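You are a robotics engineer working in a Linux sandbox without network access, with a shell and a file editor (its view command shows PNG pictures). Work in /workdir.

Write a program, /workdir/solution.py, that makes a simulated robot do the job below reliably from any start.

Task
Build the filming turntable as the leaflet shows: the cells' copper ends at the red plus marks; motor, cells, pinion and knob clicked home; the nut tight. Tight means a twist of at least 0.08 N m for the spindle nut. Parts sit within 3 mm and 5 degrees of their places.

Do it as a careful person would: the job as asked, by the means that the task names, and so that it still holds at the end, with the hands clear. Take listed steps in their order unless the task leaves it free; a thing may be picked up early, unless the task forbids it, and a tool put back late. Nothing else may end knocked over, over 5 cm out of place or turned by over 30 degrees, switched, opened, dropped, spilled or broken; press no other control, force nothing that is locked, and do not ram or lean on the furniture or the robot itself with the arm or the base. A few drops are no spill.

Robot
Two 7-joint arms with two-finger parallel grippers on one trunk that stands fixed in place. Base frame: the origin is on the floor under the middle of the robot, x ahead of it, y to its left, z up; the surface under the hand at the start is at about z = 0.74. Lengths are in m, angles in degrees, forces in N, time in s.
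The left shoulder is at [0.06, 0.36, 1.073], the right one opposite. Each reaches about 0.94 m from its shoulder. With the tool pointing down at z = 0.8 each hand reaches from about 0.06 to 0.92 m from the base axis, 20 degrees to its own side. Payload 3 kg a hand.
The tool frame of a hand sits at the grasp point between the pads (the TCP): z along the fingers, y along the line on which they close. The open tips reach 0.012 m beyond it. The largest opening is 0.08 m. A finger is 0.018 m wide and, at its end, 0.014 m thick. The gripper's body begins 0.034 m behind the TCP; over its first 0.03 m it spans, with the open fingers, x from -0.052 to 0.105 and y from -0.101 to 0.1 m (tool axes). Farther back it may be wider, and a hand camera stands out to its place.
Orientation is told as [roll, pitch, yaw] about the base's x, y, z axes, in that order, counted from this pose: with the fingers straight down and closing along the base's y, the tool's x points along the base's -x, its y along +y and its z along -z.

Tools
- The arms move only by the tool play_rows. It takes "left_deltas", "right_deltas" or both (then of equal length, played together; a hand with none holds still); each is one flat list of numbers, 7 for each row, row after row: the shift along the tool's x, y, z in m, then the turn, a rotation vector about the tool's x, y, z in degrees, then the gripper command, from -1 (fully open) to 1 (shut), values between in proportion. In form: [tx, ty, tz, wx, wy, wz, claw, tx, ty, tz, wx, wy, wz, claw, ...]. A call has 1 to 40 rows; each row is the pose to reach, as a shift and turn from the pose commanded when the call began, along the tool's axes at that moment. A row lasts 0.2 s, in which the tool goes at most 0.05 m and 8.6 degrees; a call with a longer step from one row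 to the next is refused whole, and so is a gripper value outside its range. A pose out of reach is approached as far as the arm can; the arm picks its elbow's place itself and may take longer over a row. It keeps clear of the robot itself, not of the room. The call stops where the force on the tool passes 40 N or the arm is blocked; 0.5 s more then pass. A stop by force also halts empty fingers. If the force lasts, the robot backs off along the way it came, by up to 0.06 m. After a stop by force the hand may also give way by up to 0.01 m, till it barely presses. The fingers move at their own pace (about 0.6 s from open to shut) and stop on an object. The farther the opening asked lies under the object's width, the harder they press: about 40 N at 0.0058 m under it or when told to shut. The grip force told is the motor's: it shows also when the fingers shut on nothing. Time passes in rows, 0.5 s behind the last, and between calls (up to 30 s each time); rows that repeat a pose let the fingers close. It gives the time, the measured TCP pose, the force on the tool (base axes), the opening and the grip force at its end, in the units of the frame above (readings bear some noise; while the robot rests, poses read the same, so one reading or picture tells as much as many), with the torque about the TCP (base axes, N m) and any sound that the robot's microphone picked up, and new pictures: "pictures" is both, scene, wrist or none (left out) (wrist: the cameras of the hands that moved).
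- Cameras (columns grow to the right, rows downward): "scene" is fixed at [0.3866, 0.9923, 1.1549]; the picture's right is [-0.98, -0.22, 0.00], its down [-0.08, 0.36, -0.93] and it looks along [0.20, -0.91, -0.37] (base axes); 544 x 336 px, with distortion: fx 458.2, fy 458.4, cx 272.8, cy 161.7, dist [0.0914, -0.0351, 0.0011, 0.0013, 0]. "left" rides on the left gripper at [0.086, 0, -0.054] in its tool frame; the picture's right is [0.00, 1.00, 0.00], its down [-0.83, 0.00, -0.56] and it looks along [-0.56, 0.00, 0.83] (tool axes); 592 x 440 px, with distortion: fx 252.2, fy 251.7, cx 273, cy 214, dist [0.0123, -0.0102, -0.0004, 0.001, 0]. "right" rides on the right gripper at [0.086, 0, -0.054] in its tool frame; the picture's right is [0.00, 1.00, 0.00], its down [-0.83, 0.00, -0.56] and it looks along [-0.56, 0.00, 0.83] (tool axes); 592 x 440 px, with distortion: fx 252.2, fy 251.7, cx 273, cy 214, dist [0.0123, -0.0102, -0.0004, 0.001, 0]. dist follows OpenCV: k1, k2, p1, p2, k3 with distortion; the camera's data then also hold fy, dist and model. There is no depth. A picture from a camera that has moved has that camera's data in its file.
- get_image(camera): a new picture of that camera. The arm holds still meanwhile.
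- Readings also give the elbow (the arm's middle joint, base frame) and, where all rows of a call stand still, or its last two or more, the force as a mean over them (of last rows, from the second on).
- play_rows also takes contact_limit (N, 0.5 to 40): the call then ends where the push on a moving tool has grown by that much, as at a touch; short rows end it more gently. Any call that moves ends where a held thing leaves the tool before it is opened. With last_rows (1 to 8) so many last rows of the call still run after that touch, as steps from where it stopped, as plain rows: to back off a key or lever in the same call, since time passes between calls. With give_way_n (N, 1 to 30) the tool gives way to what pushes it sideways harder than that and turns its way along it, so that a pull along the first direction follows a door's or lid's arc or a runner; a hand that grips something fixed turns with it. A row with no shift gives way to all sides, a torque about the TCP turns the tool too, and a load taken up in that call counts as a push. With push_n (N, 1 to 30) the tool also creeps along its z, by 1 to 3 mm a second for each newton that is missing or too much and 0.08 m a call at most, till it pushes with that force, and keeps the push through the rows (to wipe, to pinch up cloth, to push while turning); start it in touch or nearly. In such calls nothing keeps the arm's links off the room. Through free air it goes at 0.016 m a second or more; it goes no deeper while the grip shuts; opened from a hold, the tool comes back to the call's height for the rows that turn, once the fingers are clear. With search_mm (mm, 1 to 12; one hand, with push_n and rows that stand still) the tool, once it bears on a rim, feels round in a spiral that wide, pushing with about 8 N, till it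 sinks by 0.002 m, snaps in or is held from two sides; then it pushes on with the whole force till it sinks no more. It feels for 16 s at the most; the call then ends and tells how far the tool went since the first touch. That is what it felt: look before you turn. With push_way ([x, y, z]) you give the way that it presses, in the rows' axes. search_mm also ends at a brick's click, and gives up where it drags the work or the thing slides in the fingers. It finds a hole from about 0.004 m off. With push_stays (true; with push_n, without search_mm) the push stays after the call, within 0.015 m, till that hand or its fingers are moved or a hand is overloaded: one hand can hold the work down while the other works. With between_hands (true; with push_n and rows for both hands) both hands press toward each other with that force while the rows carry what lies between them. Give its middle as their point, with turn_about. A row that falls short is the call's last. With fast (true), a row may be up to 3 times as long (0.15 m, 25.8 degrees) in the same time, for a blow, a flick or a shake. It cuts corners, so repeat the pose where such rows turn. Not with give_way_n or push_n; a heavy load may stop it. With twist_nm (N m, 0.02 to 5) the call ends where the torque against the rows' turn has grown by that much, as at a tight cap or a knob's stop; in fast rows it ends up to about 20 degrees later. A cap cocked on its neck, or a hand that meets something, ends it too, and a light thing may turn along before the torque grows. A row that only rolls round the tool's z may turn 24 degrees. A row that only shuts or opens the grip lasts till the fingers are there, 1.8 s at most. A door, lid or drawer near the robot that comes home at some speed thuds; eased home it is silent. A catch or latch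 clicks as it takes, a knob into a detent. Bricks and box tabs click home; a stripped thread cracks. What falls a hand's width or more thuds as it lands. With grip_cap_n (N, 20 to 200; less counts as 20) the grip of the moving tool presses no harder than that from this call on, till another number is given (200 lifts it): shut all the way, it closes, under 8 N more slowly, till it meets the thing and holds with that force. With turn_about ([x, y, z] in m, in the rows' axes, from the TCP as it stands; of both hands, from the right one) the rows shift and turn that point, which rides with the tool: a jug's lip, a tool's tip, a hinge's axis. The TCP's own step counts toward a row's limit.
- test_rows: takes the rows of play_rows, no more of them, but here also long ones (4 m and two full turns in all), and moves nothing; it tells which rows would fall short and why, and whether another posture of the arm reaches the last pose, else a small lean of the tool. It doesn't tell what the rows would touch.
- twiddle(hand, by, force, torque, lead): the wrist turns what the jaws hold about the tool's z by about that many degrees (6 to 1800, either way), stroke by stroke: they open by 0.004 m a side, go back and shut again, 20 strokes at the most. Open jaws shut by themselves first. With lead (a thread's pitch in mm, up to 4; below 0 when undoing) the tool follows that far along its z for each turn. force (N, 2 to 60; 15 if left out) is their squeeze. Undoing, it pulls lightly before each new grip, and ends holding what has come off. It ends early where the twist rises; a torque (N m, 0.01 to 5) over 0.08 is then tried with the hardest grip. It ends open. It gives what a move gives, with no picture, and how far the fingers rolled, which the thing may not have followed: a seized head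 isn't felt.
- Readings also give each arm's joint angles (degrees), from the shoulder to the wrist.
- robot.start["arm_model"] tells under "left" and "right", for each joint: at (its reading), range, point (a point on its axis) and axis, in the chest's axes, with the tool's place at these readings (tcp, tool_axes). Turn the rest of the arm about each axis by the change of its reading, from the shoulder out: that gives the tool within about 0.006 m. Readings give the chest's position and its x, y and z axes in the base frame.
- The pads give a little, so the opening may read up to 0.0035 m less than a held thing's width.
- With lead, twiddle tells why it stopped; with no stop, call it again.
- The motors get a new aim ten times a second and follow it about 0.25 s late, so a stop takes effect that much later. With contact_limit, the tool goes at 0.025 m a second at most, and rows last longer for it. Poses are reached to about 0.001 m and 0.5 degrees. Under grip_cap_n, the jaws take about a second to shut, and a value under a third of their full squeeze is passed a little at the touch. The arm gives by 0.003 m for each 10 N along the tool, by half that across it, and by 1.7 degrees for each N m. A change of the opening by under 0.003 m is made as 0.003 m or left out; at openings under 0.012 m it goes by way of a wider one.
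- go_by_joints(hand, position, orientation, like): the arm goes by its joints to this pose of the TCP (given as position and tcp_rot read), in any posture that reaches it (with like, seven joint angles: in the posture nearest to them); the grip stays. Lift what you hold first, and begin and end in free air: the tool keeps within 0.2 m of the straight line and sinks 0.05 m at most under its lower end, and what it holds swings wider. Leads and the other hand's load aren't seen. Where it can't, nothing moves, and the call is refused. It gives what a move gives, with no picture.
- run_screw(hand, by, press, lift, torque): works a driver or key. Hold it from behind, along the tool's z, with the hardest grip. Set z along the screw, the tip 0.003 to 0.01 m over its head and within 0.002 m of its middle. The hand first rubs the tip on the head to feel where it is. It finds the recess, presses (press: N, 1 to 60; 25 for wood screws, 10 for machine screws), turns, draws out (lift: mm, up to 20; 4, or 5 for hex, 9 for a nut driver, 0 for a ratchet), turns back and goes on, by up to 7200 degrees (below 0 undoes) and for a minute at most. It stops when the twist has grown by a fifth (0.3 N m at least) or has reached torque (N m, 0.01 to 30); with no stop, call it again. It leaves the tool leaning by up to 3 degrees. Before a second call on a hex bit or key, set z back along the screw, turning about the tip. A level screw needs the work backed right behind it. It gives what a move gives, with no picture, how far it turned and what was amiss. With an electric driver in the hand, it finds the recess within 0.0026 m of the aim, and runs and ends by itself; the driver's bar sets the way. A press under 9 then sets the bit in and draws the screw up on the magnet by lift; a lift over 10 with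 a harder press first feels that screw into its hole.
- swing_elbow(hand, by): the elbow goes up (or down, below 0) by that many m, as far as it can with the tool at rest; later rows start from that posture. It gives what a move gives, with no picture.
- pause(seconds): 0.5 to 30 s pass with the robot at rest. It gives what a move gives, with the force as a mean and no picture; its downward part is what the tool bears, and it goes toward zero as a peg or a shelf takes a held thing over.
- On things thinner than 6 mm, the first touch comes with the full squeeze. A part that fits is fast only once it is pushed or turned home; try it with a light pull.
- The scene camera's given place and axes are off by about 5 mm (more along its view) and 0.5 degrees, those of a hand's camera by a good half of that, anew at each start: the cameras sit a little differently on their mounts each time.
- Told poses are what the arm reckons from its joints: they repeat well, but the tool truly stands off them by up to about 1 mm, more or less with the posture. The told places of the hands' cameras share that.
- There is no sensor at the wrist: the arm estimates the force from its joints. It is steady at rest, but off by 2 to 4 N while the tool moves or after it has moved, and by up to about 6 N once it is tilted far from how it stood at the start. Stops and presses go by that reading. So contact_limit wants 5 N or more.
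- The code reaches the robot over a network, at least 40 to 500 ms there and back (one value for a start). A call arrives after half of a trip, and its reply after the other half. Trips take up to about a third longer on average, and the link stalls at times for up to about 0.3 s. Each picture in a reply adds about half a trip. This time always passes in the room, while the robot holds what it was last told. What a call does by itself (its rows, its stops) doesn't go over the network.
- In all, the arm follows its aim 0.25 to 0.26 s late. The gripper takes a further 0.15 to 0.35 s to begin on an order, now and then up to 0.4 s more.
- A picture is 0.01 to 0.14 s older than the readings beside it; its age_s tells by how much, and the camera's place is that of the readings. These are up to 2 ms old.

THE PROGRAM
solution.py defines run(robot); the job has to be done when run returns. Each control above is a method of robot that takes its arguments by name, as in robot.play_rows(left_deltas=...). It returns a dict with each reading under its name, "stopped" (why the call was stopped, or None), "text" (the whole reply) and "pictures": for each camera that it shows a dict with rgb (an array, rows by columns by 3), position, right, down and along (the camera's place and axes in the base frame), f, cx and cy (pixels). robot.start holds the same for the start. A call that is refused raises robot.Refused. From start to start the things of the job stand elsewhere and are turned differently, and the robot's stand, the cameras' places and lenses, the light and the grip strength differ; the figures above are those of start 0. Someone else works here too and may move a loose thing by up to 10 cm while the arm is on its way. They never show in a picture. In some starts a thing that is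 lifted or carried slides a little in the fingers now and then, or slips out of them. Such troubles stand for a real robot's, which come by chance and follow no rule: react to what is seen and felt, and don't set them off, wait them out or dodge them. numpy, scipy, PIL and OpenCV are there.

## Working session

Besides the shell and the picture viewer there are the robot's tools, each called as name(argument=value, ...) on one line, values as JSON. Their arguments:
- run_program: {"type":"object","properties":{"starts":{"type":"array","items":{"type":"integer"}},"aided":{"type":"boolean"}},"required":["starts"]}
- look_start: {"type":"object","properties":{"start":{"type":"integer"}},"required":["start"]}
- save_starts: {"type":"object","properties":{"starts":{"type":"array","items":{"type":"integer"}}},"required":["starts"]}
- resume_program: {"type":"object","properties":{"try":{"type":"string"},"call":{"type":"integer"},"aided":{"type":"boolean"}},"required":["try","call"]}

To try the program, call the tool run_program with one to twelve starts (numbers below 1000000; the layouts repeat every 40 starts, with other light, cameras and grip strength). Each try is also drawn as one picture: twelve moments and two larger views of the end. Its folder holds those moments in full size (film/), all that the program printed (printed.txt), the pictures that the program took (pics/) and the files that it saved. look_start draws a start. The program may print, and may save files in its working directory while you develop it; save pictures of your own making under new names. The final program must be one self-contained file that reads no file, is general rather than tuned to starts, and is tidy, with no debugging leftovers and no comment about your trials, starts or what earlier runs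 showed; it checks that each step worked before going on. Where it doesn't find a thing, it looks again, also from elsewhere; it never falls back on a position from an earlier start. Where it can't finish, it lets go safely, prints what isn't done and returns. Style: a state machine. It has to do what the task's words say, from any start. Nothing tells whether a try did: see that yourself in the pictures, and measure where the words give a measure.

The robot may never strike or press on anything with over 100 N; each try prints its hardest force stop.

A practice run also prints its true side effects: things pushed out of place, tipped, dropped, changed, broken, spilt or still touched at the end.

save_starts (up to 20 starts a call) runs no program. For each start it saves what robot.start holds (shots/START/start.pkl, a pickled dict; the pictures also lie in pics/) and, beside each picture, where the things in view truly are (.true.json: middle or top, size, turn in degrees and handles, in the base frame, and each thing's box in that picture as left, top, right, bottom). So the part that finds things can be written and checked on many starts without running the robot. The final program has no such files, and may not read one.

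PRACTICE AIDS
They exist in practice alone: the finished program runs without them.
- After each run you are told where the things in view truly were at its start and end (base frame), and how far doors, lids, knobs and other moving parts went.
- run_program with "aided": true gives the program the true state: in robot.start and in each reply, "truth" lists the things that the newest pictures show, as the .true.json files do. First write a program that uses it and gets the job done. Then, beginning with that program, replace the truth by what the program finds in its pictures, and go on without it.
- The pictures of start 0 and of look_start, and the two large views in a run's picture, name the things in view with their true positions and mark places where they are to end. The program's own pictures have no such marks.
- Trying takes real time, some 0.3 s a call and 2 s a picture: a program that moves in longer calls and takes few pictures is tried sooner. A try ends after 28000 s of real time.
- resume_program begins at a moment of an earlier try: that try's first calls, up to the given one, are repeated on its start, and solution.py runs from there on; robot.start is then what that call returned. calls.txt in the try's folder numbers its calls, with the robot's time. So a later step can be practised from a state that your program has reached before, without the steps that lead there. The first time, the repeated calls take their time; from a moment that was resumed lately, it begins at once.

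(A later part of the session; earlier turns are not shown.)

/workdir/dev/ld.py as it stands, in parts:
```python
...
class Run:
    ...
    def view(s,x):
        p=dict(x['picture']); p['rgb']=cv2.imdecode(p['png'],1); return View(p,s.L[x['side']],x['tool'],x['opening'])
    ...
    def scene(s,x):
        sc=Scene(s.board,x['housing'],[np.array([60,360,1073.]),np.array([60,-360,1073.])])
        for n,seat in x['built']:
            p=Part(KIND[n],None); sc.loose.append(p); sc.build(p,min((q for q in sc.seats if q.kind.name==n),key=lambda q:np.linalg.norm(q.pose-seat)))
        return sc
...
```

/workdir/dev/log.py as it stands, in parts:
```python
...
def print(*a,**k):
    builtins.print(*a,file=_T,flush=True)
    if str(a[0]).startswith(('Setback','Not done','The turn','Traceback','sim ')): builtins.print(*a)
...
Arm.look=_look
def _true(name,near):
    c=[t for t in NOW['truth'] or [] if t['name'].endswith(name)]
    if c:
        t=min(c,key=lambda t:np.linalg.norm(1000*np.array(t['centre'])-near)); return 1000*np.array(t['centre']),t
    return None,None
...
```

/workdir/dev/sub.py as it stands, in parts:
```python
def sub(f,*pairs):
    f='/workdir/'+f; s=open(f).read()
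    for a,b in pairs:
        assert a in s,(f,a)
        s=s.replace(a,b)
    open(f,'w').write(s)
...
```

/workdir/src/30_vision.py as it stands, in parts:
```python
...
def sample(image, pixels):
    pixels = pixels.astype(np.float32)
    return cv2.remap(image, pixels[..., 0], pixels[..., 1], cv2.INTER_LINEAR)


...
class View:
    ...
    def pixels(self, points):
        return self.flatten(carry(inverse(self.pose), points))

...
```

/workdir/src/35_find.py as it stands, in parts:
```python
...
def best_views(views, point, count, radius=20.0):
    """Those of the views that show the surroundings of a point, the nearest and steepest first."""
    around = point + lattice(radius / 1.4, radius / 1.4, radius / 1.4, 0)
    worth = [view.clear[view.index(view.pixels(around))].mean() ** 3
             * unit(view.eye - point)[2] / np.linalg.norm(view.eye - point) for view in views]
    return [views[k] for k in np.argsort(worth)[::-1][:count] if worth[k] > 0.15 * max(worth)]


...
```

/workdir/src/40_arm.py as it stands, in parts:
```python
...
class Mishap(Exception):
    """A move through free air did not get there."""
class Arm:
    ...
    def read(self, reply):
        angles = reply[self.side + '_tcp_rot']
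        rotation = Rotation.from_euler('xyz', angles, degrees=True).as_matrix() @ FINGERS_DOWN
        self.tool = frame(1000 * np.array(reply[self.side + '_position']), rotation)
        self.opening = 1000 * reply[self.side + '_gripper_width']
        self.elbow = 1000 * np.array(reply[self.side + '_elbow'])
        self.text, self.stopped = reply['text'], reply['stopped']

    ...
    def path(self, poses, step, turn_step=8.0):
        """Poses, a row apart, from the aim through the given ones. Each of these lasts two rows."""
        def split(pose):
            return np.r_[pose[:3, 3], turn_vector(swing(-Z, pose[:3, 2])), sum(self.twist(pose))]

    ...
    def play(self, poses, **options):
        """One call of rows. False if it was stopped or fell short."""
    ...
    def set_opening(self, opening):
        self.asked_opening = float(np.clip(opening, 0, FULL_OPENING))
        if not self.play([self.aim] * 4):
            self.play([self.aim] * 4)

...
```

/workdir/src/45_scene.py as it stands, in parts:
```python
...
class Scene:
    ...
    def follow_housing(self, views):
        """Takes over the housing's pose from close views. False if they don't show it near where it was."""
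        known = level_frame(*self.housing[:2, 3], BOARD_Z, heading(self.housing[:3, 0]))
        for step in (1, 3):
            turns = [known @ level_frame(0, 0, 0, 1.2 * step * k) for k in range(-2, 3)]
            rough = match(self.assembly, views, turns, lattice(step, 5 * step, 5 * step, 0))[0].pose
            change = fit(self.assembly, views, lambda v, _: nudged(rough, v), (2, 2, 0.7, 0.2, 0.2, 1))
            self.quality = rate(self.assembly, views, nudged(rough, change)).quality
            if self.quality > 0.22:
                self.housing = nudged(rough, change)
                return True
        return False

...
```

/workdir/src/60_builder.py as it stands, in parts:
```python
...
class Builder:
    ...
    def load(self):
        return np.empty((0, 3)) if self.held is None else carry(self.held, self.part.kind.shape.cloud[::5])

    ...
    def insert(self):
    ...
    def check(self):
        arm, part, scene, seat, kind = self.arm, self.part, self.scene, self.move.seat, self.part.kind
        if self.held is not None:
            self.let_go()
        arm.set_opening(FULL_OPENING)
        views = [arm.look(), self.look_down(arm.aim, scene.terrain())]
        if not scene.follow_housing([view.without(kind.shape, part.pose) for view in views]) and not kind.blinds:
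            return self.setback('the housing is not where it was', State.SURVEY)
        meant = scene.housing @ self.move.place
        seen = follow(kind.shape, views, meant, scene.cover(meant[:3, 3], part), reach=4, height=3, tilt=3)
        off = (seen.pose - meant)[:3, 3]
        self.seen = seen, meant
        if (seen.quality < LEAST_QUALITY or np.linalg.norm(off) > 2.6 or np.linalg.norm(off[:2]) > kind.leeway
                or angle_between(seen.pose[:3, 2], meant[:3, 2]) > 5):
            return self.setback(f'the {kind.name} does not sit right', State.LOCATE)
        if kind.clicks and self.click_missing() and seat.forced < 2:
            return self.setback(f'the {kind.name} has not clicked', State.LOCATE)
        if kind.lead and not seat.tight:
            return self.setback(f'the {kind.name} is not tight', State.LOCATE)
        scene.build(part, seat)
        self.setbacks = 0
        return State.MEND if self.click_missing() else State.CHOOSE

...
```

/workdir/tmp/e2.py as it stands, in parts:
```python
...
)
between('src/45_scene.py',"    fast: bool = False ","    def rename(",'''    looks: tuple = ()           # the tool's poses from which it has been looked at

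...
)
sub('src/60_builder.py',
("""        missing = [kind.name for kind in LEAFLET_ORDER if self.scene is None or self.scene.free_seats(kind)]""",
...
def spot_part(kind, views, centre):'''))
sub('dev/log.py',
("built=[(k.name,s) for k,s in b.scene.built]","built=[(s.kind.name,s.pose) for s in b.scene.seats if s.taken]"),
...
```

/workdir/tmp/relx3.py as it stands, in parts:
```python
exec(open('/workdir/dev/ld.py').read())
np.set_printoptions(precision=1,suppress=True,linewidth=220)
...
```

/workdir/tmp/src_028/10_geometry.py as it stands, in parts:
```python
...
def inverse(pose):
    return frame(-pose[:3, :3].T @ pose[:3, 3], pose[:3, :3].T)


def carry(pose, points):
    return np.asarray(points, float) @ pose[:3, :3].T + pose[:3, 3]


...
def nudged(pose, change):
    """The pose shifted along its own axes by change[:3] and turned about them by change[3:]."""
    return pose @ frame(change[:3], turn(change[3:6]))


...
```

resume_program(try="031_start73", call=412, aided=true)

```text
start 73: the program ran to its end; ended at 973 s after 20 calls; force stops 0; side effects: tt nut is still touched; picture: runs/032_start73/film.png
truly, at the start (base frame, m): small gear middle [0.609, -0.034, 0.754], turned -168.0 degrees; large gear middle [0.68, -0.13, 0.762], turned -90.0 degrees; orange roller middle [0.797, 0.171, 0.756], turned -161.0 degrees; orange roller middle [0.822, 0.224, 0.756], turned 18.0 degrees; orange roller middle [0.843, 0.185, 0.756], turned -155.0 degrees; black platter middle [0.715, 0.454, 0.762], turned 96.0 degrees; display plinth middle [0.8, -0.063, 0.764], turned -60.0 degrees; gear motor middle [0.484, -0.088, 0.753], turned 13.0 degrees; green cell middle [0.56, 0.314, 0.755], turned 29.0 degrees; green cell middle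 [0.645, 0.26, 0.759], turned -90.0 degrees; brass pinion middle [0.67, -0.055, 0.759], turned -90.0 degrees; speed knob middle [0.645, -0.226, 0.756], turned 44.0 degrees; spindle nut middle [0.676, -0.295, 0.754], turned 139.0 degrees; turntable housing middle [0.657, 0.095, 0.78], turned -90.0 degrees; blue kit board middle [0.705, 0.095, 0.753], turned -90.0 degrees
truly, at the end (base frame, m): small gear middle [0.692, 0.054, 0.778], turned 31.0 degrees; large gear middle [0.674, 0.094, 0.779], turned -101.0 degrees; orange roller middle [0.734, 0.057, 0.778], turned 149.0 degrees; orange roller middle [0.613, 0.06, 0.778], turned 29.0 degrees; orange roller middle [0.674, 0.163, 0.778], turned 89.0 degrees; black platter middle [0.673, 0.094, 0.794], turned 35.0 degrees; display plinth middle [0.8, -0.063, 0.764], turned -60.0 degrees; gear motor middle [0.673, 0.042, 0.767], turned 12.0 degrees; green cell middle [0.719, 0.111, 0.765], turned -91.0 degrees; green cell middle [0.629, 0.113, 0.765], turned -91.0 degrees; brass pinion middle [0.673, 0.042, 0.777], turned -58.0 degrees; speed knob middle [0.566, 0.095, 0.778], turned 43.0 degrees; spindle nut middle [0.674, 0.094, 0.809], turned -129.0 degrees; turntable housing middle [0.656, 0.094, 0.78], turned -91.0 degrees; blue kit board middle [0.705, 0.095, 0.753], turned -90.0 degrees; turntable leaflet middle [0.975, 0.095, 0.873], turned -90.0 degrees
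2 g 29
bear t 943.4 [674.   93.6 816.8] [ 1.1  0.  78.7] F [-0.5 -1.6 10.8] T [-0.18, 0.47, 0.04] w 24.2 g 29
undo 0.04 t 944.4 [674.   93.6 816.8] [ 1.1  0.  78.9] F [ 1.2 -1.5  0.5] T [-0.09, 0.43, 0.06] w 24.2 g 29 stopped in row 2 (right hand): the torque grew by the amount asked; the commanded pose is now the measured one
[(' platter', [0.673, 0.094, 0.794], 35.0), ('eed knob', [0.566, 0.095, 0.778], 43.0), ('ndle nut', [0.674, 0.094, 0.809], -138.0), (' housing', [0.656, 0.094, 0.78], -91.0)]
back t 946.6 [674.   93.5 816.8] [ 1.1  0.  78.9] F [ 1.3 -1.5 -0.1] T [-0.07, 0.46, 0.07] w 32.1 g 0
shut t 949.5 [674.   93.6 816.8] [ 1.   0.  78.9] F [ 1.2 -1.5 -0.1] T [-0.08, 0.44, 0.06] w 24.2 g 29
bear t 951.8 [674.   93.5 816.7] [ 0.8 -0.2 78.8] F [-0.8 -1.8 10.8] T [-0.14, 0.51, 0.05] w 24.2 g 29
undo 0.08 t 953.0 [674.   93.6 816.8] [ 0.8 -0.1 79.1] F [ 1.4 -1.6 -0.4] T [-0.12, 0.48, 0.13] w 24.2 g 29 stopped in row 3 (right hand): the torque grew by the amount asked; the commanded pose is now the measured one
[(' platter', [0.673, 0.094, 0.794], 35.0), ('eed knob', [0.566, 0.095, 0.778], 43.0), ('ndle nut', [0.674, 0.094, 0.809], -137.0), (' housing', [0.656, 0.094, 0.78], -91.0)]
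back t 955.4 [674.   93.5 816.7] [ 0.8 -0.1 79.1] F [ 1.1 -1.6 -0.5] T [-0.1, 0.49, 0.06] w 32.1 g 0
shut t 957.7 [674.   93.5 816.7] [ 0.8 -0.1 79.1] F [ 1.1 -1.6 -0.5] T [-0.1, 0.49, 0.06] w 24.2 g 29
bear t 960.0 [674.   93.5 816.7] [ 0.5 -0.3 79.1] F [-0.7 -2.3 10.8] T [-0.17, 0.55, 0.06] w 24.2 g 29
undo 0.10 t 961.2 [674.   93.5 816.7] [ 0.6 -0.3 79.4] F [ 0.5 -1.2  0.9] T [-0.13, 0.56, 0.01] w 24.2 g 29 stopped in row 3 (right hand): the torque grew by the amount asked; the commanded pose is now the measured one
[(' platter', [0.673, 0.094, 0.794], 35.0), ('eed knob', [0.566, 0.095, 0.778], 43.0), ('ndle nut', [0.674, 0.094, 0.809], -137.0), (' housing', [0.656, 0.094, 0.78], -91.0)]
back t 963.5 [674.   93.5 816.7] [ 0.6 -0.3 79.4] F [ 1.1 -1.6 -0.4] T [-0.11, 0.56, -0.01] w 32.1 g 0
shut t 965.6 [674.   93.5 816.7] [ 0.6 -0.3 79.4] F [ 1.  -1.6 -0.4] T [-0.12, 0.55, -0.02] w 24.2 g 29
bear t 967.9 [673.9  93.5 816.6] [ 0.3 -0.6 79.3] F [-0.3 -1.3 10.8] T [-0.16, 0.61, -0.04] w 24.2 g 29
undo 0.12 t 972.6 [673.9  93.5 816.5] [ 0.4 -0.6 87.2] F [ 0.1 -1.9 13.2] T [-0.19, 0.29, 0.05] w 24.2 g 29
[(' platter', [0.673, 0.094, 0.794], 35.0), ('eed knob', [0.566, 0.095, 0.778], 43.0), ('ndle nut', [0.674, 0.094, 0.809], -129.0), (' housing', [0.656, 0.094, 0.78], -91.0)]
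```

```bash
cd /workdir; cat > tmp/plus2.py <<'E'
exec(open('/workdir/dev/ld.py').read())
ims=[];seen=set()
for d in sys.argv[1:]:
    n=int(d.split('start')[-1])%40
    if n in seen: continue
    r=Run(d); xs=[x for x in r.v if x['state']=='CHECK' and x['kind']=='large gear']
    if not xs: continue
    seen.add(n); H=xs[-1]['housing']
    V=[r.view(x) for x in r.v if x['state']=='CHECK' and x['kind'] in('pinion','small gear','large gear')]
    g=np.stack(np.meshgrid(np.arange(-70,70,1.),np.arange(70,-45,-1.)),-1); P=carry(H,np.dstack([g,np.full(g.shape[:2],10.)]))
    v=best_views(V,H[:3,3],1,60)[0]
    im=sample(v.image,v.pixels(P)); im=(im*230/np.percentile(im,98)).clip(0,255).astype(np.uint8)
    cv2.putText(im,str(n),(2,12),0,0.45,(255,0,255),1); ims.append((n,im))
ims=[i for _,i in sorted(ims,key=lambda t:t[0])]
print(sorted(set(range(40))-seen))
while len(ims)%8: ims.append(ims[0]*0)
cv2.imwrite('/workdir/tmp/plus_all.png',np.vstack([np.hstack(ims[i:i+8]) for i in range(0,len(ims),8)])[...,::-1])
E
python3 tmp/plus2.py $(for f in runs/0[23]*_start*/log.pkl; do dirname $f; done | sort -r)
```

```text
[36]
```

View /workdir/tmp/plus_all.png

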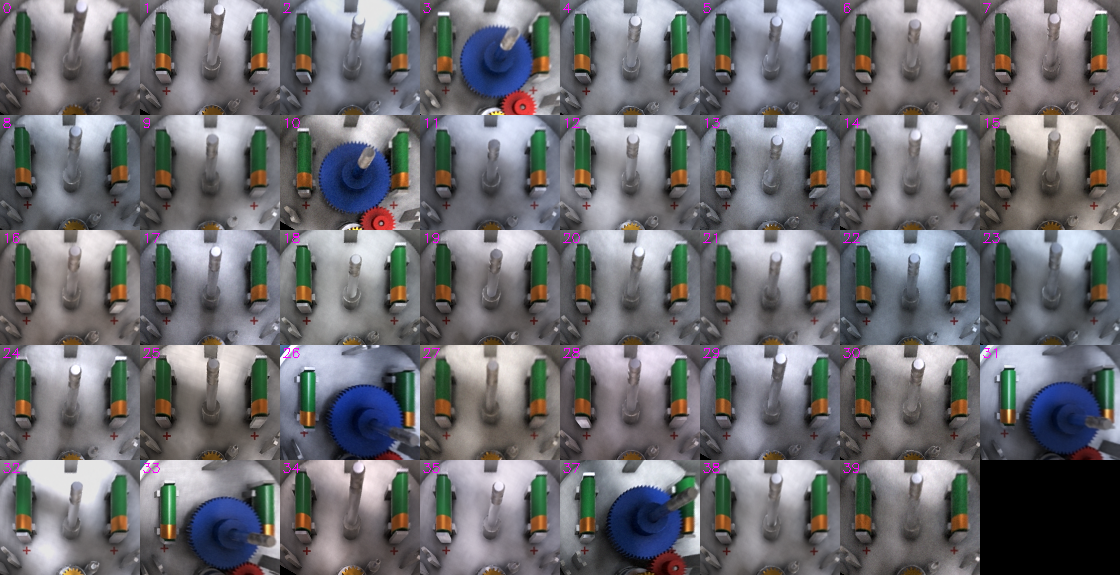

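```bash
cd /workdir && for f in runs/0[23]*_start*/trace.txt; do grep -H -A1 "held thing left the tool" $f | grep "MISHAP" | cut -c1-170; grep -H "has slipped" $f; done; python3 - <<'E'
import pickle,glob,numpy as np
np.set_printoptions(precision=0,suppress=True,linewidth=220)
for f in sorted(glob.glob('runs/0[23]*_start*/log.pkl')):
    D=pickle.load(open(f,'rb')); C=D['calls']
    for i,c in enumerate(C):
        if c[8] and 'held thing' in c[8] and c[-1] in('ALIGN','SET_DOWN') :
            j=max(k for k in range(i) if C[k][-1]=='PICK')
            after=[x for x in D['views'] if x['t']>c[3]][:14]; kind=after[0]['kind'] if after else None
            T=[t for x in after for t in x['truth'] or [] if t['name'].endswith(kind)]
            t=min(T,key=lambda t:np.linalg.norm(1000*np.array(t['centre'])-c[4][:3,3])) if T else {}
            print(f.split('/')[1],kind,c[-1],'after %.1f s'%(c[3]-C[j][3]),'from',C[j][4][:3,3],'at',c[4][:3,3],'landed',t.get('centre'),t.get('tilt'))
E
```

```text
runs/023_start49/trace.txt- 476 c259 SET_DOWN roller MISHAP at [829.3 -41.9 830. ] elbow [ 364.1 -274.  1156. ]
runs/023_start65/trace.txt- 118 c67 CHECK motor MISHAP at [626.7  -7.7 797.9] elbow [ 296.2 -222.  1252. ]
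runs/027_start71/trace.txt- 177 c89 ALIGN cell MISHAP at [638.7 168.8 835.7] elbow [ 286.9  332.  1306. ]
runs/028_start56/trace.txt- 608 c345 ALIGN knob MISHAP at [579.2   2.7 826. ] elbow [ 242.  -191.  1285.1]
runs/028_start77/trace.txt- 384 c233 SET_DOWN roller MISHAP at [ 620.2 -121.3  781.9] elbow [ 282.1 -172.9 1223. ]
runs/029_start57/trace.txt- 150 c88 SET_DOWN cell MISHAP at [598.6 202.2 793.7] elbow [ 276.8  291.  1307.1]
runs/029_start69/trace.txt- 386 c211 ALIGN small gear MISHAP at [618.4  19.8 845.6] elbow [ 270.  226. 1285.]
runs/029_start69/trace.txt- 642 c349 SET_DOWN roller MISHAP at [797.5   9.8 820.9] elbow [ 336.1  211.9 1165. ]Traceback (most recent call last):
  File "<stdin>", line 4, in <module>
KeyError: 'calls'
```

```bash
cd /workdir && cat > tmp/slips.py <<'E'
import pickle,glob,sys,numpy as np
np.set_printoptions(precision=0,suppress=True,linewidth=220)
for f in sys.argv[1:]:
    D=pickle.load(open(f,'rb')); C=D.get('calls',[])
    for i,c in enumerate(C):
        if c[8] and 'held thing' in c[8] and c[-1] in('ALIGN','SET_DOWN') :
            j=max(k for k in range(i) if C[k][-1]=='PICK')
            after=[x for x in D['views'] if x['t']>c[3]][:14]; kind=after[0]['kind'] if after else None
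            T=[t for x in after for t in x['truth'] or [] if t['name'].endswith(kind)]
            t=min(T,key=lambda t:np.linalg.norm(1000*np.array(t['centre'])-c[4][:3,3])) if T else {}
            print(f.split('/')[1],kind,c[-1],'after %.1f s'%(c[3]-C[j][3]),'from',C[j][4][:3,3],'at',c[4][:3,3],'landed',t.get('centre'),t.get('tilt'),'H',after[0]['housing'][:2,3])
E
python3 tmp/slips.py runs/0[23]*_start*/log.pkl
```

```text
023_start47 motor ALIGN after 2.9 s from [477. 149. 765.] at [495. 133. 799.] landed [0.517, 0.1, 0.762] 90 H [625.  -6.]
023_start49 roller SET_DOWN after 3.3 s from [850. -30. 766.] at [829. -42. 830.] landed [0.84, -0.035, 0.756] 0 H [676. -54.]
027_start71 cell ALIGN after 3.9 s from [646. 263. 765.] at [639. 169. 836.] landed [0.631, 0.114, 0.785] 9 H [675.  94.]
028_start56 knob ALIGN after 4.5 s from [ 525. -322.  763.] at [579.   3. 826.] landed [0.587, 0.046, 0.817] 0 H [624.  44.]
028_start77 roller SET_DOWN after 7.4 s from [874. -54. 763.] at [ 620. -121.  782.] landed [0.62, -0.121, 0.756] 0 H [725.  47.]
029_start57 cell SET_DOWN after 2.6 s from [600. 212. 761.] at [599. 202. 794.] landed [0.599, 0.211, 0.755] 63 H [674.  -5.]
029_start69 small gear ALIGN after 3.7 s from [ 528. -106.  760.] at [618.  20. 846.] landed [0.627, 0.03, 0.823] 1 H [674.  95.]
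029_start69 roller SET_DOWN after 3.4 s from [828.  12. 763.] at [798.  10. 821.] landed [0.797, 0.017, 0.756] 157 H [675.  96.]
```

```bash
cd /workdir && python3 - <<'E'
import sys; sys.path.insert(0,'dev')
from sub import *
sub('src/60_builder.py',("        self.seen = seen, meant\n",""))
sub('src/45_scene.py',("""            self.quality = rate(self.assembly, views, nudged(rough, change)).quality
            if self.quality > 0.22:
""","""            if rate(self.assembly, views, nudged(rough, change)).quality > 0.22:
"""))
sub('dev/log.py',("def _true(name,near):","""_follow=follow; _rate=rate
def follow(shape,views,pose,*a,**k):
    s=_follow(shape,views,pose,*a,**k)
    if NOW['state']=='CHECK': NOW['b'].seen=s,pose
    return s
def rate(shape,*a,**k):
    s=_rate(shape,*a,**k); sc=NOW['b'].scene
    if sc and shape is sc.assembly: sc.quality=s.quality
    return s
def _true(name,near):"""))
E
cat > tmp/drops.py <<'E'

_move=Arm.move; DROP={}
def _dropping(self,*poses,opening=None,step=STRIDE):
    b=NOW['b']
    if 'rng' not in DROP:
        DROP['rng']=rng=np.random.default_rng(int(abs(b.robot.start['left_position'][0]*1e5+b.robot.start['pictures']['left']['f']*100)))
        DROP['kinds']=set(rng.choice([k.name for k in LEAFLET_ORDER],4,replace=False))
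    if NOW['state']=='ALIGN' and step==STRIDE and b.held is not None and b.part.kind.name in DROP['kinds']:
        DROP['kinds'].remove(b.part.kind.name)
        rows=list(self.path(poses,step)); k=max(1,int(len(rows)*DROP['rng'].uniform(0.25,1.0)))
        self.play(rows[:k]); self.set_opening(self.opening+9); self.set_opening(0)
        print('Setback: FORCED DROP',b.part.kind.name,carry(inverse(b.scene.housing),self.tool[:3,3]))
        raise Mishap('held thing left the tool')
    return _move(self,*poses,opening=opening,step=step)
Arm.move=_dropping
E
dev/build.sh dev/log.py tmp/drops.py
```

```text
(no output)
```

run_program(starts=[76,80,83,86,90,93,97,101], aided=true)

```text
start 76: the program ran to its end; ended at 988 s after 615 calls; force stops 0; side effects: none; picture: runs/033_start76/film.png
truly, at the start (base frame, m): small gear middle [0.455, -0.171, 0.746], turned -39.0 degrees; large gear middle [0.63, -0.18, 0.762], turned -90.0 degrees; orange roller middle [0.638, 0.247, 0.756], turned -99.0 degrees; orange roller middle [0.762, -0.019, 0.756], turned -80.0 degrees; orange roller middle [0.741, 0.084, 0.756], turned 78.0 degrees; black platter middle [0.687, 0.429, 0.759], turned 11.0 degrees; display plinth middle [0.742, -0.161, 0.764], turned -152.0 degrees; gear motor middle [0.439, -0.076, 0.753], turned -138.0 degrees; green cell middle [0.415, 0.23, 0.747], turned -116.0 degrees; green cell middle [0.512, 0.258, 0.755], turned -109.0 degrees; brass pinion middle [0.62, -0.105, 0.759], turned -90.0 degrees; speed knob middle [0.558, -0.268, 0.756], turned -123.0 degrees; spindle nut middle [0.696, -0.255, 0.754], turned 125.0 degrees; turntable housing middle [0.607, 0.045, 0.78], turned -90.0 degrees; blue kit board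 middle [0.655, 0.045, 0.753], turned -90.0 degrees
truly, at the end (base frame, m): small gear middle [0.643, 0.004, 0.778], turned 11.0 degrees; large gear middle [0.625, 0.044, 0.779], turned -141.0 degrees; orange roller middle [0.685, 0.008, 0.778], turned -30.0 degrees; orange roller middle [0.564, 0.01, 0.778], turned 30.0 degrees; orange roller middle [0.625, 0.114, 0.778], turned -90.0 degrees; black platter middle [0.687, 0.429, 0.759], turned 11.0 degrees; display plinth middle [0.742, -0.161, 0.764], turned -152.0 degrees; gear motor middle [0.624, -0.008, 0.767], turned -69.0 degrees; green cell middle [0.67, 0.062, 0.765], turned -90.0 degrees; green cell middle [0.58, 0.062, 0.765], turned -91.0 degrees; brass pinion middle [0.624, -0.008, 0.777], turned -20.0 degrees; speed knob middle [0.556, 0.044, 0.762], turned -52.0 degrees; spindle nut middle [0.696, -0.255, 0.754], turned 125.0 degrees
Setback: FORCED DROP large gear [ 23.8  65.9 115.5]
Setback: held thing left the tool
Setback: FORCED DROP knob [-37.9  -0.2  88.1]
Setback: held thing left the tool
Setback: no way to take the knob
Setback: no way to take the knob
Setback: no way to take the knob
Setback: no way to take the knob
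Setback: no way to take the knob
Setback: the knob is not where it was
Setback: no way to take the knob
Setback: no way to take the knob
Setback: no way to take the knob
Setback: no way to take the knob
Setback: the knob is not where it was
Setback: the knob is not where it was
Setback: no way to take the knob
Setback: no way to take the knob
Not done: knob, platter, nut, plinth
sim 988 s, cpu 111 s, rss 352 MB, elbow out [222, 227]

start 80: the program ran to its end; ended at 1284 s after 655 calls; force stops 0; side effects: none; picture: runs/033_start80/film.png
truly, at the start (base frame, m): small gear middle [0.499, -0.08, 0.746], turned -61.0 degrees; large gear middle [0.775, -0.239, 0.755], turned 156.0 degrees; orange roller middle [0.835, 0.084, 0.756], turned -89.0 degrees; orange roller middle [0.754, 0.226, 0.756], turned -141.0 degrees; orange roller middle [0.798, 0.186, 0.756], turned 147.0 degrees; black platter middle [0.741, 0.424, 0.763], turned -105.0 degrees; display plinth middle [0.804, -0.086, 0.764], turned -52.0 degrees; gear motor middle [0.623, -0.044, 0.761], turned 158.0 degrees; green cell middle [0.522, 0.332, 0.752], turned -176.0 degrees; green cell middle [0.645, 0.26, 0.759], turned -90.0 degrees; brass pinion middle [0.67, -0.055, 0.759], turned -90.0 degrees; speed knob middle [0.618, -0.295, 0.756], turned -97.0 degrees; spindle nut middle [0.684, -0.312, 0.751], turned -20.0 degrees; turntable housing middle [0.657, 0.095, 0.78], turned -90.0 degrees; blue kit board middle [0.705, 0.095, 0.753], turned -90.0 degrees
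truly, at the end (base frame, m): black platter middle [0.675, 0.093, 0.794], turned 133.0 degrees; display plinth middle [0.674, 0.093, 0.806], turned -63.0 degrees; speed knob middle [0.567, 0.095, 0.778], turned -127.0 degrees
Setback: FORCED DROP cell [-45.1 -47.8 109.1]
Setback: held thing left the tool
Setback: FORCED DROP small gear [-158.9 -165.    39.2]
Setback: held thing left the tool
Setback: FORCED DROP knob [ -43.9 -194.    59.6]
Setback: held thing left the tool
Setback: FORCED DROP plinth [ 35.7  29.8 140.1]
Setback: held thing left the tool
The turntable is built.
sim 1284 s, cpu 90 s, rss 352 MB, elbow out [157, 312]

start 83: the program ran to its end; ended at 1036 s after 601 calls; force stops 0; side effects: none; picture: runs/033_start83/film.png
truly, at the start (base frame, m): small gear middle [0.595, -0.209, 0.754], turned 85.0 degrees; large gear middle [0.77, -0.28, 0.755], turned 29.0 degrees; orange roller middle [0.819, 0.042, 0.756], turned -61.0 degrees; orange roller middle [0.776, 0.248, 0.756], turned 160.0 degrees; orange roller middle [0.682, 0.199, 0.756], turned -28.0 degrees; black platter middle [0.794, 0.404, 0.761], turned -120.0 degrees; display plinth middle [0.829, -0.117, 0.764], turned -17.0 degrees; gear motor middle [0.433, -0.18, 0.753], turned -120.0 degrees; green cell middle [0.559, 0.281, 0.755], turned -4.0 degrees; green cell middle [0.645, 0.21, 0.759], turned -90.0 degrees; brass pinion middle [0.67, -0.105, 0.759], turned -90.0 degrees; speed knob middle [0.562, -0.274, 0.756], turned -5.0 degrees; spindle nut middle [0.673, -0.344, 0.754], turned -131.0 degrees; turntable housing middle [0.657, 0.045, 0.78], turned -90.0 degrees; blue kit board middle [0.705, 0.045, 0.753], turned -90.0 degrees
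truly, at the end (base frame, m): small gear middle [0.694, 0.007, 0.778], turned 30.0 degrees; large gear middle [0.675, 0.047, 0.779], turned 87.0 degrees; orange roller middle [0.636, 0.015, 0.762], turned 18.0 degrees; orange roller middle [0.675, 0.117, 0.778], turned 90.0 degrees; orange roller middle [0.615, 0.011, 0.778], turned -150.0 degrees; black platter middle [0.795, 0.404, 0.761], turned -120.0 degrees; display plinth middle [0.829, -0.117, 0.764], turned -17.0 degrees; gear motor middle [0.675, -0.006, 0.767], turned -120.0 degrees; green cell middle [0.72, 0.064, 0.765], turned -90.0 degrees; green cell middle [0.63, 0.064, 0.765], turned -90.0 degrees; brass pinion middle [0.675, -0.006, 0.777], turned -82.0 degrees; speed knob middle [0.562, -0.274, 0.756], turned -5.0 degrees; spindle nut middle [0.673, -0.344, 0.754], turned -131.0 degrees
Setback: FORCED DROP small gear [ -15.2 -127.5   79.9]
Setback: held thing left the tool
Setback: FORCED DROP large gear [-45.2  54.  126.2]
Setback: held thing left the tool
Setback: FORCED DROP roller [-34.4 -47.4  94.3]
Setback: held thing left the tool
Setback: no way to take the roller
Setback: no way to take the roller
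Setback: no way to take the roller
Setback: no way to take the roller
Setback: no way to take the roller
Setback: no way to take the roller
Setback: no way to take the roller
Setback: no way to take the roller
Setback: the roller is not where it was
Setback: no way to take the roller
Setback: the roller is not where it was
Setback: the roller is not where it was
Setback: no way to take the roller
Setback: no way to take the roller
Setback: no way to take the roller
Not done: roller, knob, platter, nut, plinth
sim 1036 s, cpu 158 s, rss 375 MB, elbow out [207, 317]

start 86: the program ran to its end; ended at 683 s after 351 calls; force stops 1, the hardest at 40 N; side effects: none; picture: runs/033_start86/film.png
truly, at the start (base frame, m): small gear middle [0.527, -0.209, 0.754], turned -84.0 degrees; large gear middle [0.661, -0.43, 0.755], turned -97.0 degrees; orange roller middle [0.795, 0.152, 0.756], turned 136.0 degrees; orange roller middle [0.786, -0.012, 0.756], turned -62.0 degrees; orange roller middle [0.767, -0.072, 0.756], turned 156.0 degrees; black platter middle [0.71, 0.3, 0.762], turned 92.0 degrees; display plinth middle [0.756, -0.258, 0.764], turned 127.0 degrees; gear motor middle [0.433, -0.172, 0.753], turned -9.0 degrees; green cell middle [0.524, 0.197, 0.755], turned 111.0 degrees; green cell middle [0.58, 0.18, 0.755], turned -127.0 degrees; brass pinion middle [0.62, -0.205, 0.759], turned -90.0 degrees; speed knob middle [0.569, -0.4, 0.756], turned 11.0 degrees; spindle nut middle [0.645, -0.358, 0.754], turned -176.0 degrees; turntable housing middle [0.607, -0.055, 0.78], turned -90.0 degrees; blue kit board middle [0.655, -0.055, 0.753], turned -90.0 degrees; turntable leaflet middle [0.925, -0.055, 0.873], turned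 -90.0 degrees
truly, at the end (base frame, m): small gear middle [0.529, -0.209, 0.754], turned -84.0 degrees; large gear middle [0.663, -0.43, 0.755], turned -97.0 degrees; orange roller middle [0.797, 0.152, 0.756], turned 136.0 degrees; orange roller middle [0.788, -0.012, 0.756], turned -62.0 degrees; orange roller middle [0.769, -0.072, 0.756], turned 156.0 degrees; black platter middle [0.712, 0.3, 0.762], turned 92.0 degrees; display plinth middle [0.758, -0.258, 0.764], turned 127.0 degrees; gear motor middle [0.656, -0.112, 0.767], turned -68.0 degrees; green cell middle [0.7, -0.041, 0.765], turned -89.0 degrees; green cell middle [0.61, -0.042, 0.765], turned -89.0 degrees; brass pinion middle [0.676, -0.051, 0.762], turned -103.0 degrees; speed knob middle [0.571, -0.4, 0.756], turned 11.0 degrees; spindle nut middle [0.647, -0.358, 0.754], turned -176.0 degrees
Setback: FORCED DROP pinion [35.1  8.9 95.6]
Setback: held thing left the tool
Setback: no way to take the pinion
Setback: no way to take the pinion
Setback: no way to take the pinion
Setback: no way to take the pinion
Setback: the pinion has moved
Setback: no way to take the pinion
Setback: no way to take the pinion
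Setback: no way to take the pinion
Setback: no way to take the pinion
Setback: no way to take the pinion
Setback: no way to take the pinion
Setback: the right hand did not get there: stopped in row 5 (right hand): the force on the tool passed its limit at 40 N (the readings are from after the stop); the commanded pose is now the measured one
Setback: no way to take the pinion
Setback: no way to take the pinion
Not done: pinion, small gear, large gear, roller, knob, platter, nut, plinth
sim 683 s, cpu 71 s, rss 378 MB, elbow out [324, 212]

start 90: the program ran to its end; ended at 1345 s after 624 calls; force stops 0; side effects: none; picture: runs/033_start90/film.png
truly, at the start (base frame, m): small gear middle [0.607, -0.077, 0.754], turned 174.0 degrees; large gear middle [0.784, -0.273, 0.755], turned -87.0 degrees; orange roller middle [0.78, -0.113, 0.756], turned 151.0 degrees; orange roller middle [0.824, 0.136, 0.756], turned -38.0 degrees; orange roller middle [0.83, 0.184, 0.756], turned 86.0 degrees; black platter middle [0.741, 0.357, 0.763], turned -178.0 degrees; display plinth middle [0.822, -0.001, 0.764], turned -9.0 degrees; gear motor middle [0.541, -0.097, 0.761], turned -102.0 degrees; green cell middle [0.586, 0.165, 0.755], turned -19.0 degrees; green cell middle [0.645, 0.21, 0.759], turned -90.0 degrees; brass pinion middle [0.67, -0.105, 0.759], turned -90.0 degrees; speed knob middle [0.571, -0.225, 0.756], turned 102.0 degrees; spindle nut middle [0.829, -0.207, 0.754], turned 180.0 degrees; turntable housing middle [0.657, 0.045, 0.78], turned -90.0 degrees; blue kit board middle [0.705, 0.045, 0.753], turned -90.0 degrees
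truly, at the end (base frame, m): black platter middle [0.674, 0.045, 0.794], turned -175.0 degrees; display plinth middle [0.675, 0.044, 0.806], turned 50.0 degrees; speed knob middle [0.566, 0.046, 0.778], turned 82.0 degrees
Setback: FORCED DROP motor [ -0.1 -51.6  68.5]
Setback: held thing left the tool
Setback: FORCED DROP pinion [   3.6 -113.7   79.2]
Setback: held thing left the tool
Setback: FORCED DROP knob [ -92.8 -236.6   47.3]
Setback: held thing left the tool
Setback: FORCED DROP platter [ 12.5 -69.6 135.1]
Setback: held thing left the tool
The turntable is built.
sim 1344 s, cpu 91 s, rss 358 MB, elbow out [229, 282]

start 93: the program ran to its end; ended at 1354 s after 693 calls; force stops 1, the hardest at 40 N; side effects: none; picture: runs/033_start93/film.png
truly, at the start (base frame, m): small gear middle [0.481, -0.113, 0.751], turned 173.0 degrees; large gear middle [0.633, -0.258, 0.755], turned 21.0 degrees; orange roller middle [0.65, 0.26, 0.762], turned -90.0 degrees; orange roller middle [0.743, 0.162, 0.756], turned -122.0 degrees; orange roller middle [0.75, 0.08, 0.756], turned -112.0 degrees; black platter middle [0.715, 0.457, 0.761], turned -12.0 degrees; display plinth middle [0.765, -0.091, 0.764], turned 153.0 degrees; gear motor middle [0.416, -0.178, 0.753], turned -93.0 degrees; green cell middle [0.496, 0.226, 0.755], turned 60.0 degrees; green cell middle [0.595, 0.26, 0.759], turned -90.0 degrees; brass pinion middle [0.62, -0.055, 0.759], turned -90.0 degrees; speed knob middle [0.56, -0.176, 0.756], turned 176.0 degrees; spindle nut middle [0.729, -0.215, 0.754], turned -158.0 degrees; turntable housing middle [0.607, 0.095, 0.78], turned -90.0 degrees; blue kit board middle [0.655, 0.095, 0.753], turned -90.0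 degrees
truly, at the end (base frame, m): black platter middle [0.583, 0.105, 0.794], turned 28.0 degrees; display plinth middle [0.583, 0.104, 0.806], turned -156.0 degrees; speed knob middle [0.475, 0.101, 0.778], turned 177.0 degrees; spindle nut middle [0.583, 0.105, 0.809], turned -97.0 degrees
Setback: FORCED DROP motor [-184.1 -250.4   39.7]
Setback: held thing left the tool
Setback: FORCED DROP cell [-45.1 -47.6 108.2]
Setback: held thing left the tool
Setback: the fingers did not get down beside the cell
Setback: the left hand did not get there: stopped in row 5 (left hand): the force on the tool passed its limit at 40 N (the readings are from after the stop); the commanded pose is now the measured one
Setback: FORCED DROP small gear [ 64.1  13.6 111.4]
Setback: held thing left the tool
Setback: no way to take the small gear
Setback: no way to take the small gear
Setback: no way to take the small gear
Setback: FORCED DROP large gear [ -0.4 -30.7 105.8]
Setback: held thing left the tool
The turntable is built.
sim 1354 s, cpu 119 s, rss 365 MB, elbow out [175, 302]

start 97: the program ran to its end; ended at 654 s after 353 calls; force stops 0; side effects: none; picture: runs/033_start97/film.png
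truly, at the start (base frame, m): small gear middle [0.633, -0.127, 0.754], turned -91.0 degrees; large gear middle [0.794, -0.329, 0.755], turned 132.0 degrees; orange roller middle [0.77, 0.148, 0.756], turned 133.0 degrees; orange roller middle [0.807, 0.069, 0.756], turned -129.0 degrees; orange roller middle [0.731, 0.112, 0.756], turned 70.0 degrees; black platter middle [0.767, 0.349, 0.762], turned 152.0 degrees; display plinth middle [0.748, -0.214, 0.764], turned -145.0 degrees; gear motor middle [0.582, -0.148, 0.761], turned 24.0 degrees; green cell middle [0.549, 0.218, 0.755], turned -90.0 degrees; green cell middle [0.595, 0.208, 0.755], turned 43.0 degrees; brass pinion middle [0.67, -0.155, 0.759], turned -90.0 degrees; speed knob middle [0.624, -0.366, 0.756], turned -69.0 degrees; spindle nut middle [0.829, -0.24, 0.754], turned 166.0 degrees; turntable housing middle [0.657, -0.005, 0.78], turned -90.0 degrees; blue kit board middle [0.705, -0.005, 0.753], turned -90.0 degrees
truly, at the end (base frame, m): small gear middle [0.633, -0.127, 0.754], turned -91.0 degrees; large gear middle [0.794, -0.329, 0.755], turned 132.0 degrees; orange roller middle [0.77, 0.148, 0.756], turned 133.0 degrees; orange roller middle [0.807, 0.069, 0.756], turned -129.0 degrees; orange roller middle [0.731, 0.112, 0.756], turned 70.0 degrees; black platter middle [0.767, 0.349, 0.762], turned 152.0 degrees; display plinth middle [0.748, -0.214, 0.764], turned -145.0 degrees; gear motor middle [0.868, -0.199, 0.758], turned -99.0 degrees; green cell middle [0.549, 0.218, 0.755], turned -90.0 degrees; green cell middle [0.595, 0.208, 0.755], turned 43.0 degrees; brass pinion middle [0.67, -0.155, 0.759], turned -90.0 degrees; speed knob middle [0.624, -0.366, 0.756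], turned -69.0 degrees; spindle nut middle [0.829, -0.24, 0.754], turned 166.0 degrees
Setback: FORCED DROP motor [ 11.1  -3.7 113.9]
Setback: held thing left the tool
Setback: no way to take the motor
Setback: that is the nut
Setback: that is the nut
Setback: the motor is not where it was
Setback: that is the nut
Setback: the motor is not where it was
Setback: that is the knob
Setback: that is the knob
Setback: that is the knob
Setback: the motor is not where it was
Setback: the motor is not where it was
Setback: no way to take the motor
Setback: that is the nut
Setback: the right hand did not get there: out of reach
Not done: motor, cell, pinion, small gear, large gear, roller, knob, platter, nut, plinth
sim 654 s, cpu 110 s, rss 373 MB, elbow out [216, 265]

start 101: the program ran to its end; ended at 1413 s after 696 calls; force stops 0; side effects: none; picture: runs/033_start101/film.png
truly, at the start (base frame, m): small gear middle [0.582, -0.157, 0.754], turned -153.0 degrees; large gear middle [0.638, -0.285, 0.755], turned 71.0 degrees; orange roller middle [0.736, -0.024, 0.756], turned -87.0 degrees; orange roller middle [0.769, -0.028, 0.756], turned -6.0 degrees; orange roller middle [0.765, 0.032, 0.756], turned -173.0 degrees; black platter middle [0.656, 0.344, 0.763], turned 49.0 degrees; display plinth middle [0.768, -0.09, 0.764], turned 17.0 degrees; gear motor middle [0.459, 0.174, 0.753], turned 114.0 degrees; green cell middle [0.52, 0.122, 0.755], turned -64.0 degrees; green cell middle [0.595, 0.16, 0.759], turned -90.0 degrees; brass pinion middle [0.62, -0.155, 0.759], turned -90.0 degrees; speed knob middle [0.531, -0.313, 0.756], turned 175.0 degrees; spindle nut middle [0.693, -0.372, 0.754], turned -160.0 degrees; turntable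 housing middle [0.607, -0.005, 0.78], turned -90.0 degrees; blue kit board middle [0.655, -0.005, 0.753], turned -90.0 degrees
truly, at the end (base frame, m): black platter middle [0.624, -0.005, 0.794], turned 78.0 degrees; display plinth middle [0.623, -0.005, 0.806], turned 7.0 degrees; speed knob middle [0.516, -0.006, 0.778], turned 176.0 degrees
Setback: FORCED DROP pinion [  5.3 -94.1  84.6]
Setback: held thing left the tool
Setback: FORCED DROP large gear [  35.2 -139.1   82.7]
Setback: held thing left the tool
Setback: FORCED DROP knob [ -86.5 -269.    45.1]
Setback: held thing left the tool
Setback: the left hand did not get there: stopped in row 7 (left hand): the held thing left the tool; the commanded pose is now the measured one
Setback: FORCED DROP nut [  52.4 -255.5   55. ]
Setback: held thing left the tool
Setback: the right hand did not get there: stopped in row 9 (right hand): the held thing left the tool; the commanded pose is now the measured one
The turntable is built.
sim 1413 s, cpu 92 s, rss 349 MB, elbow out [243, 241]
```

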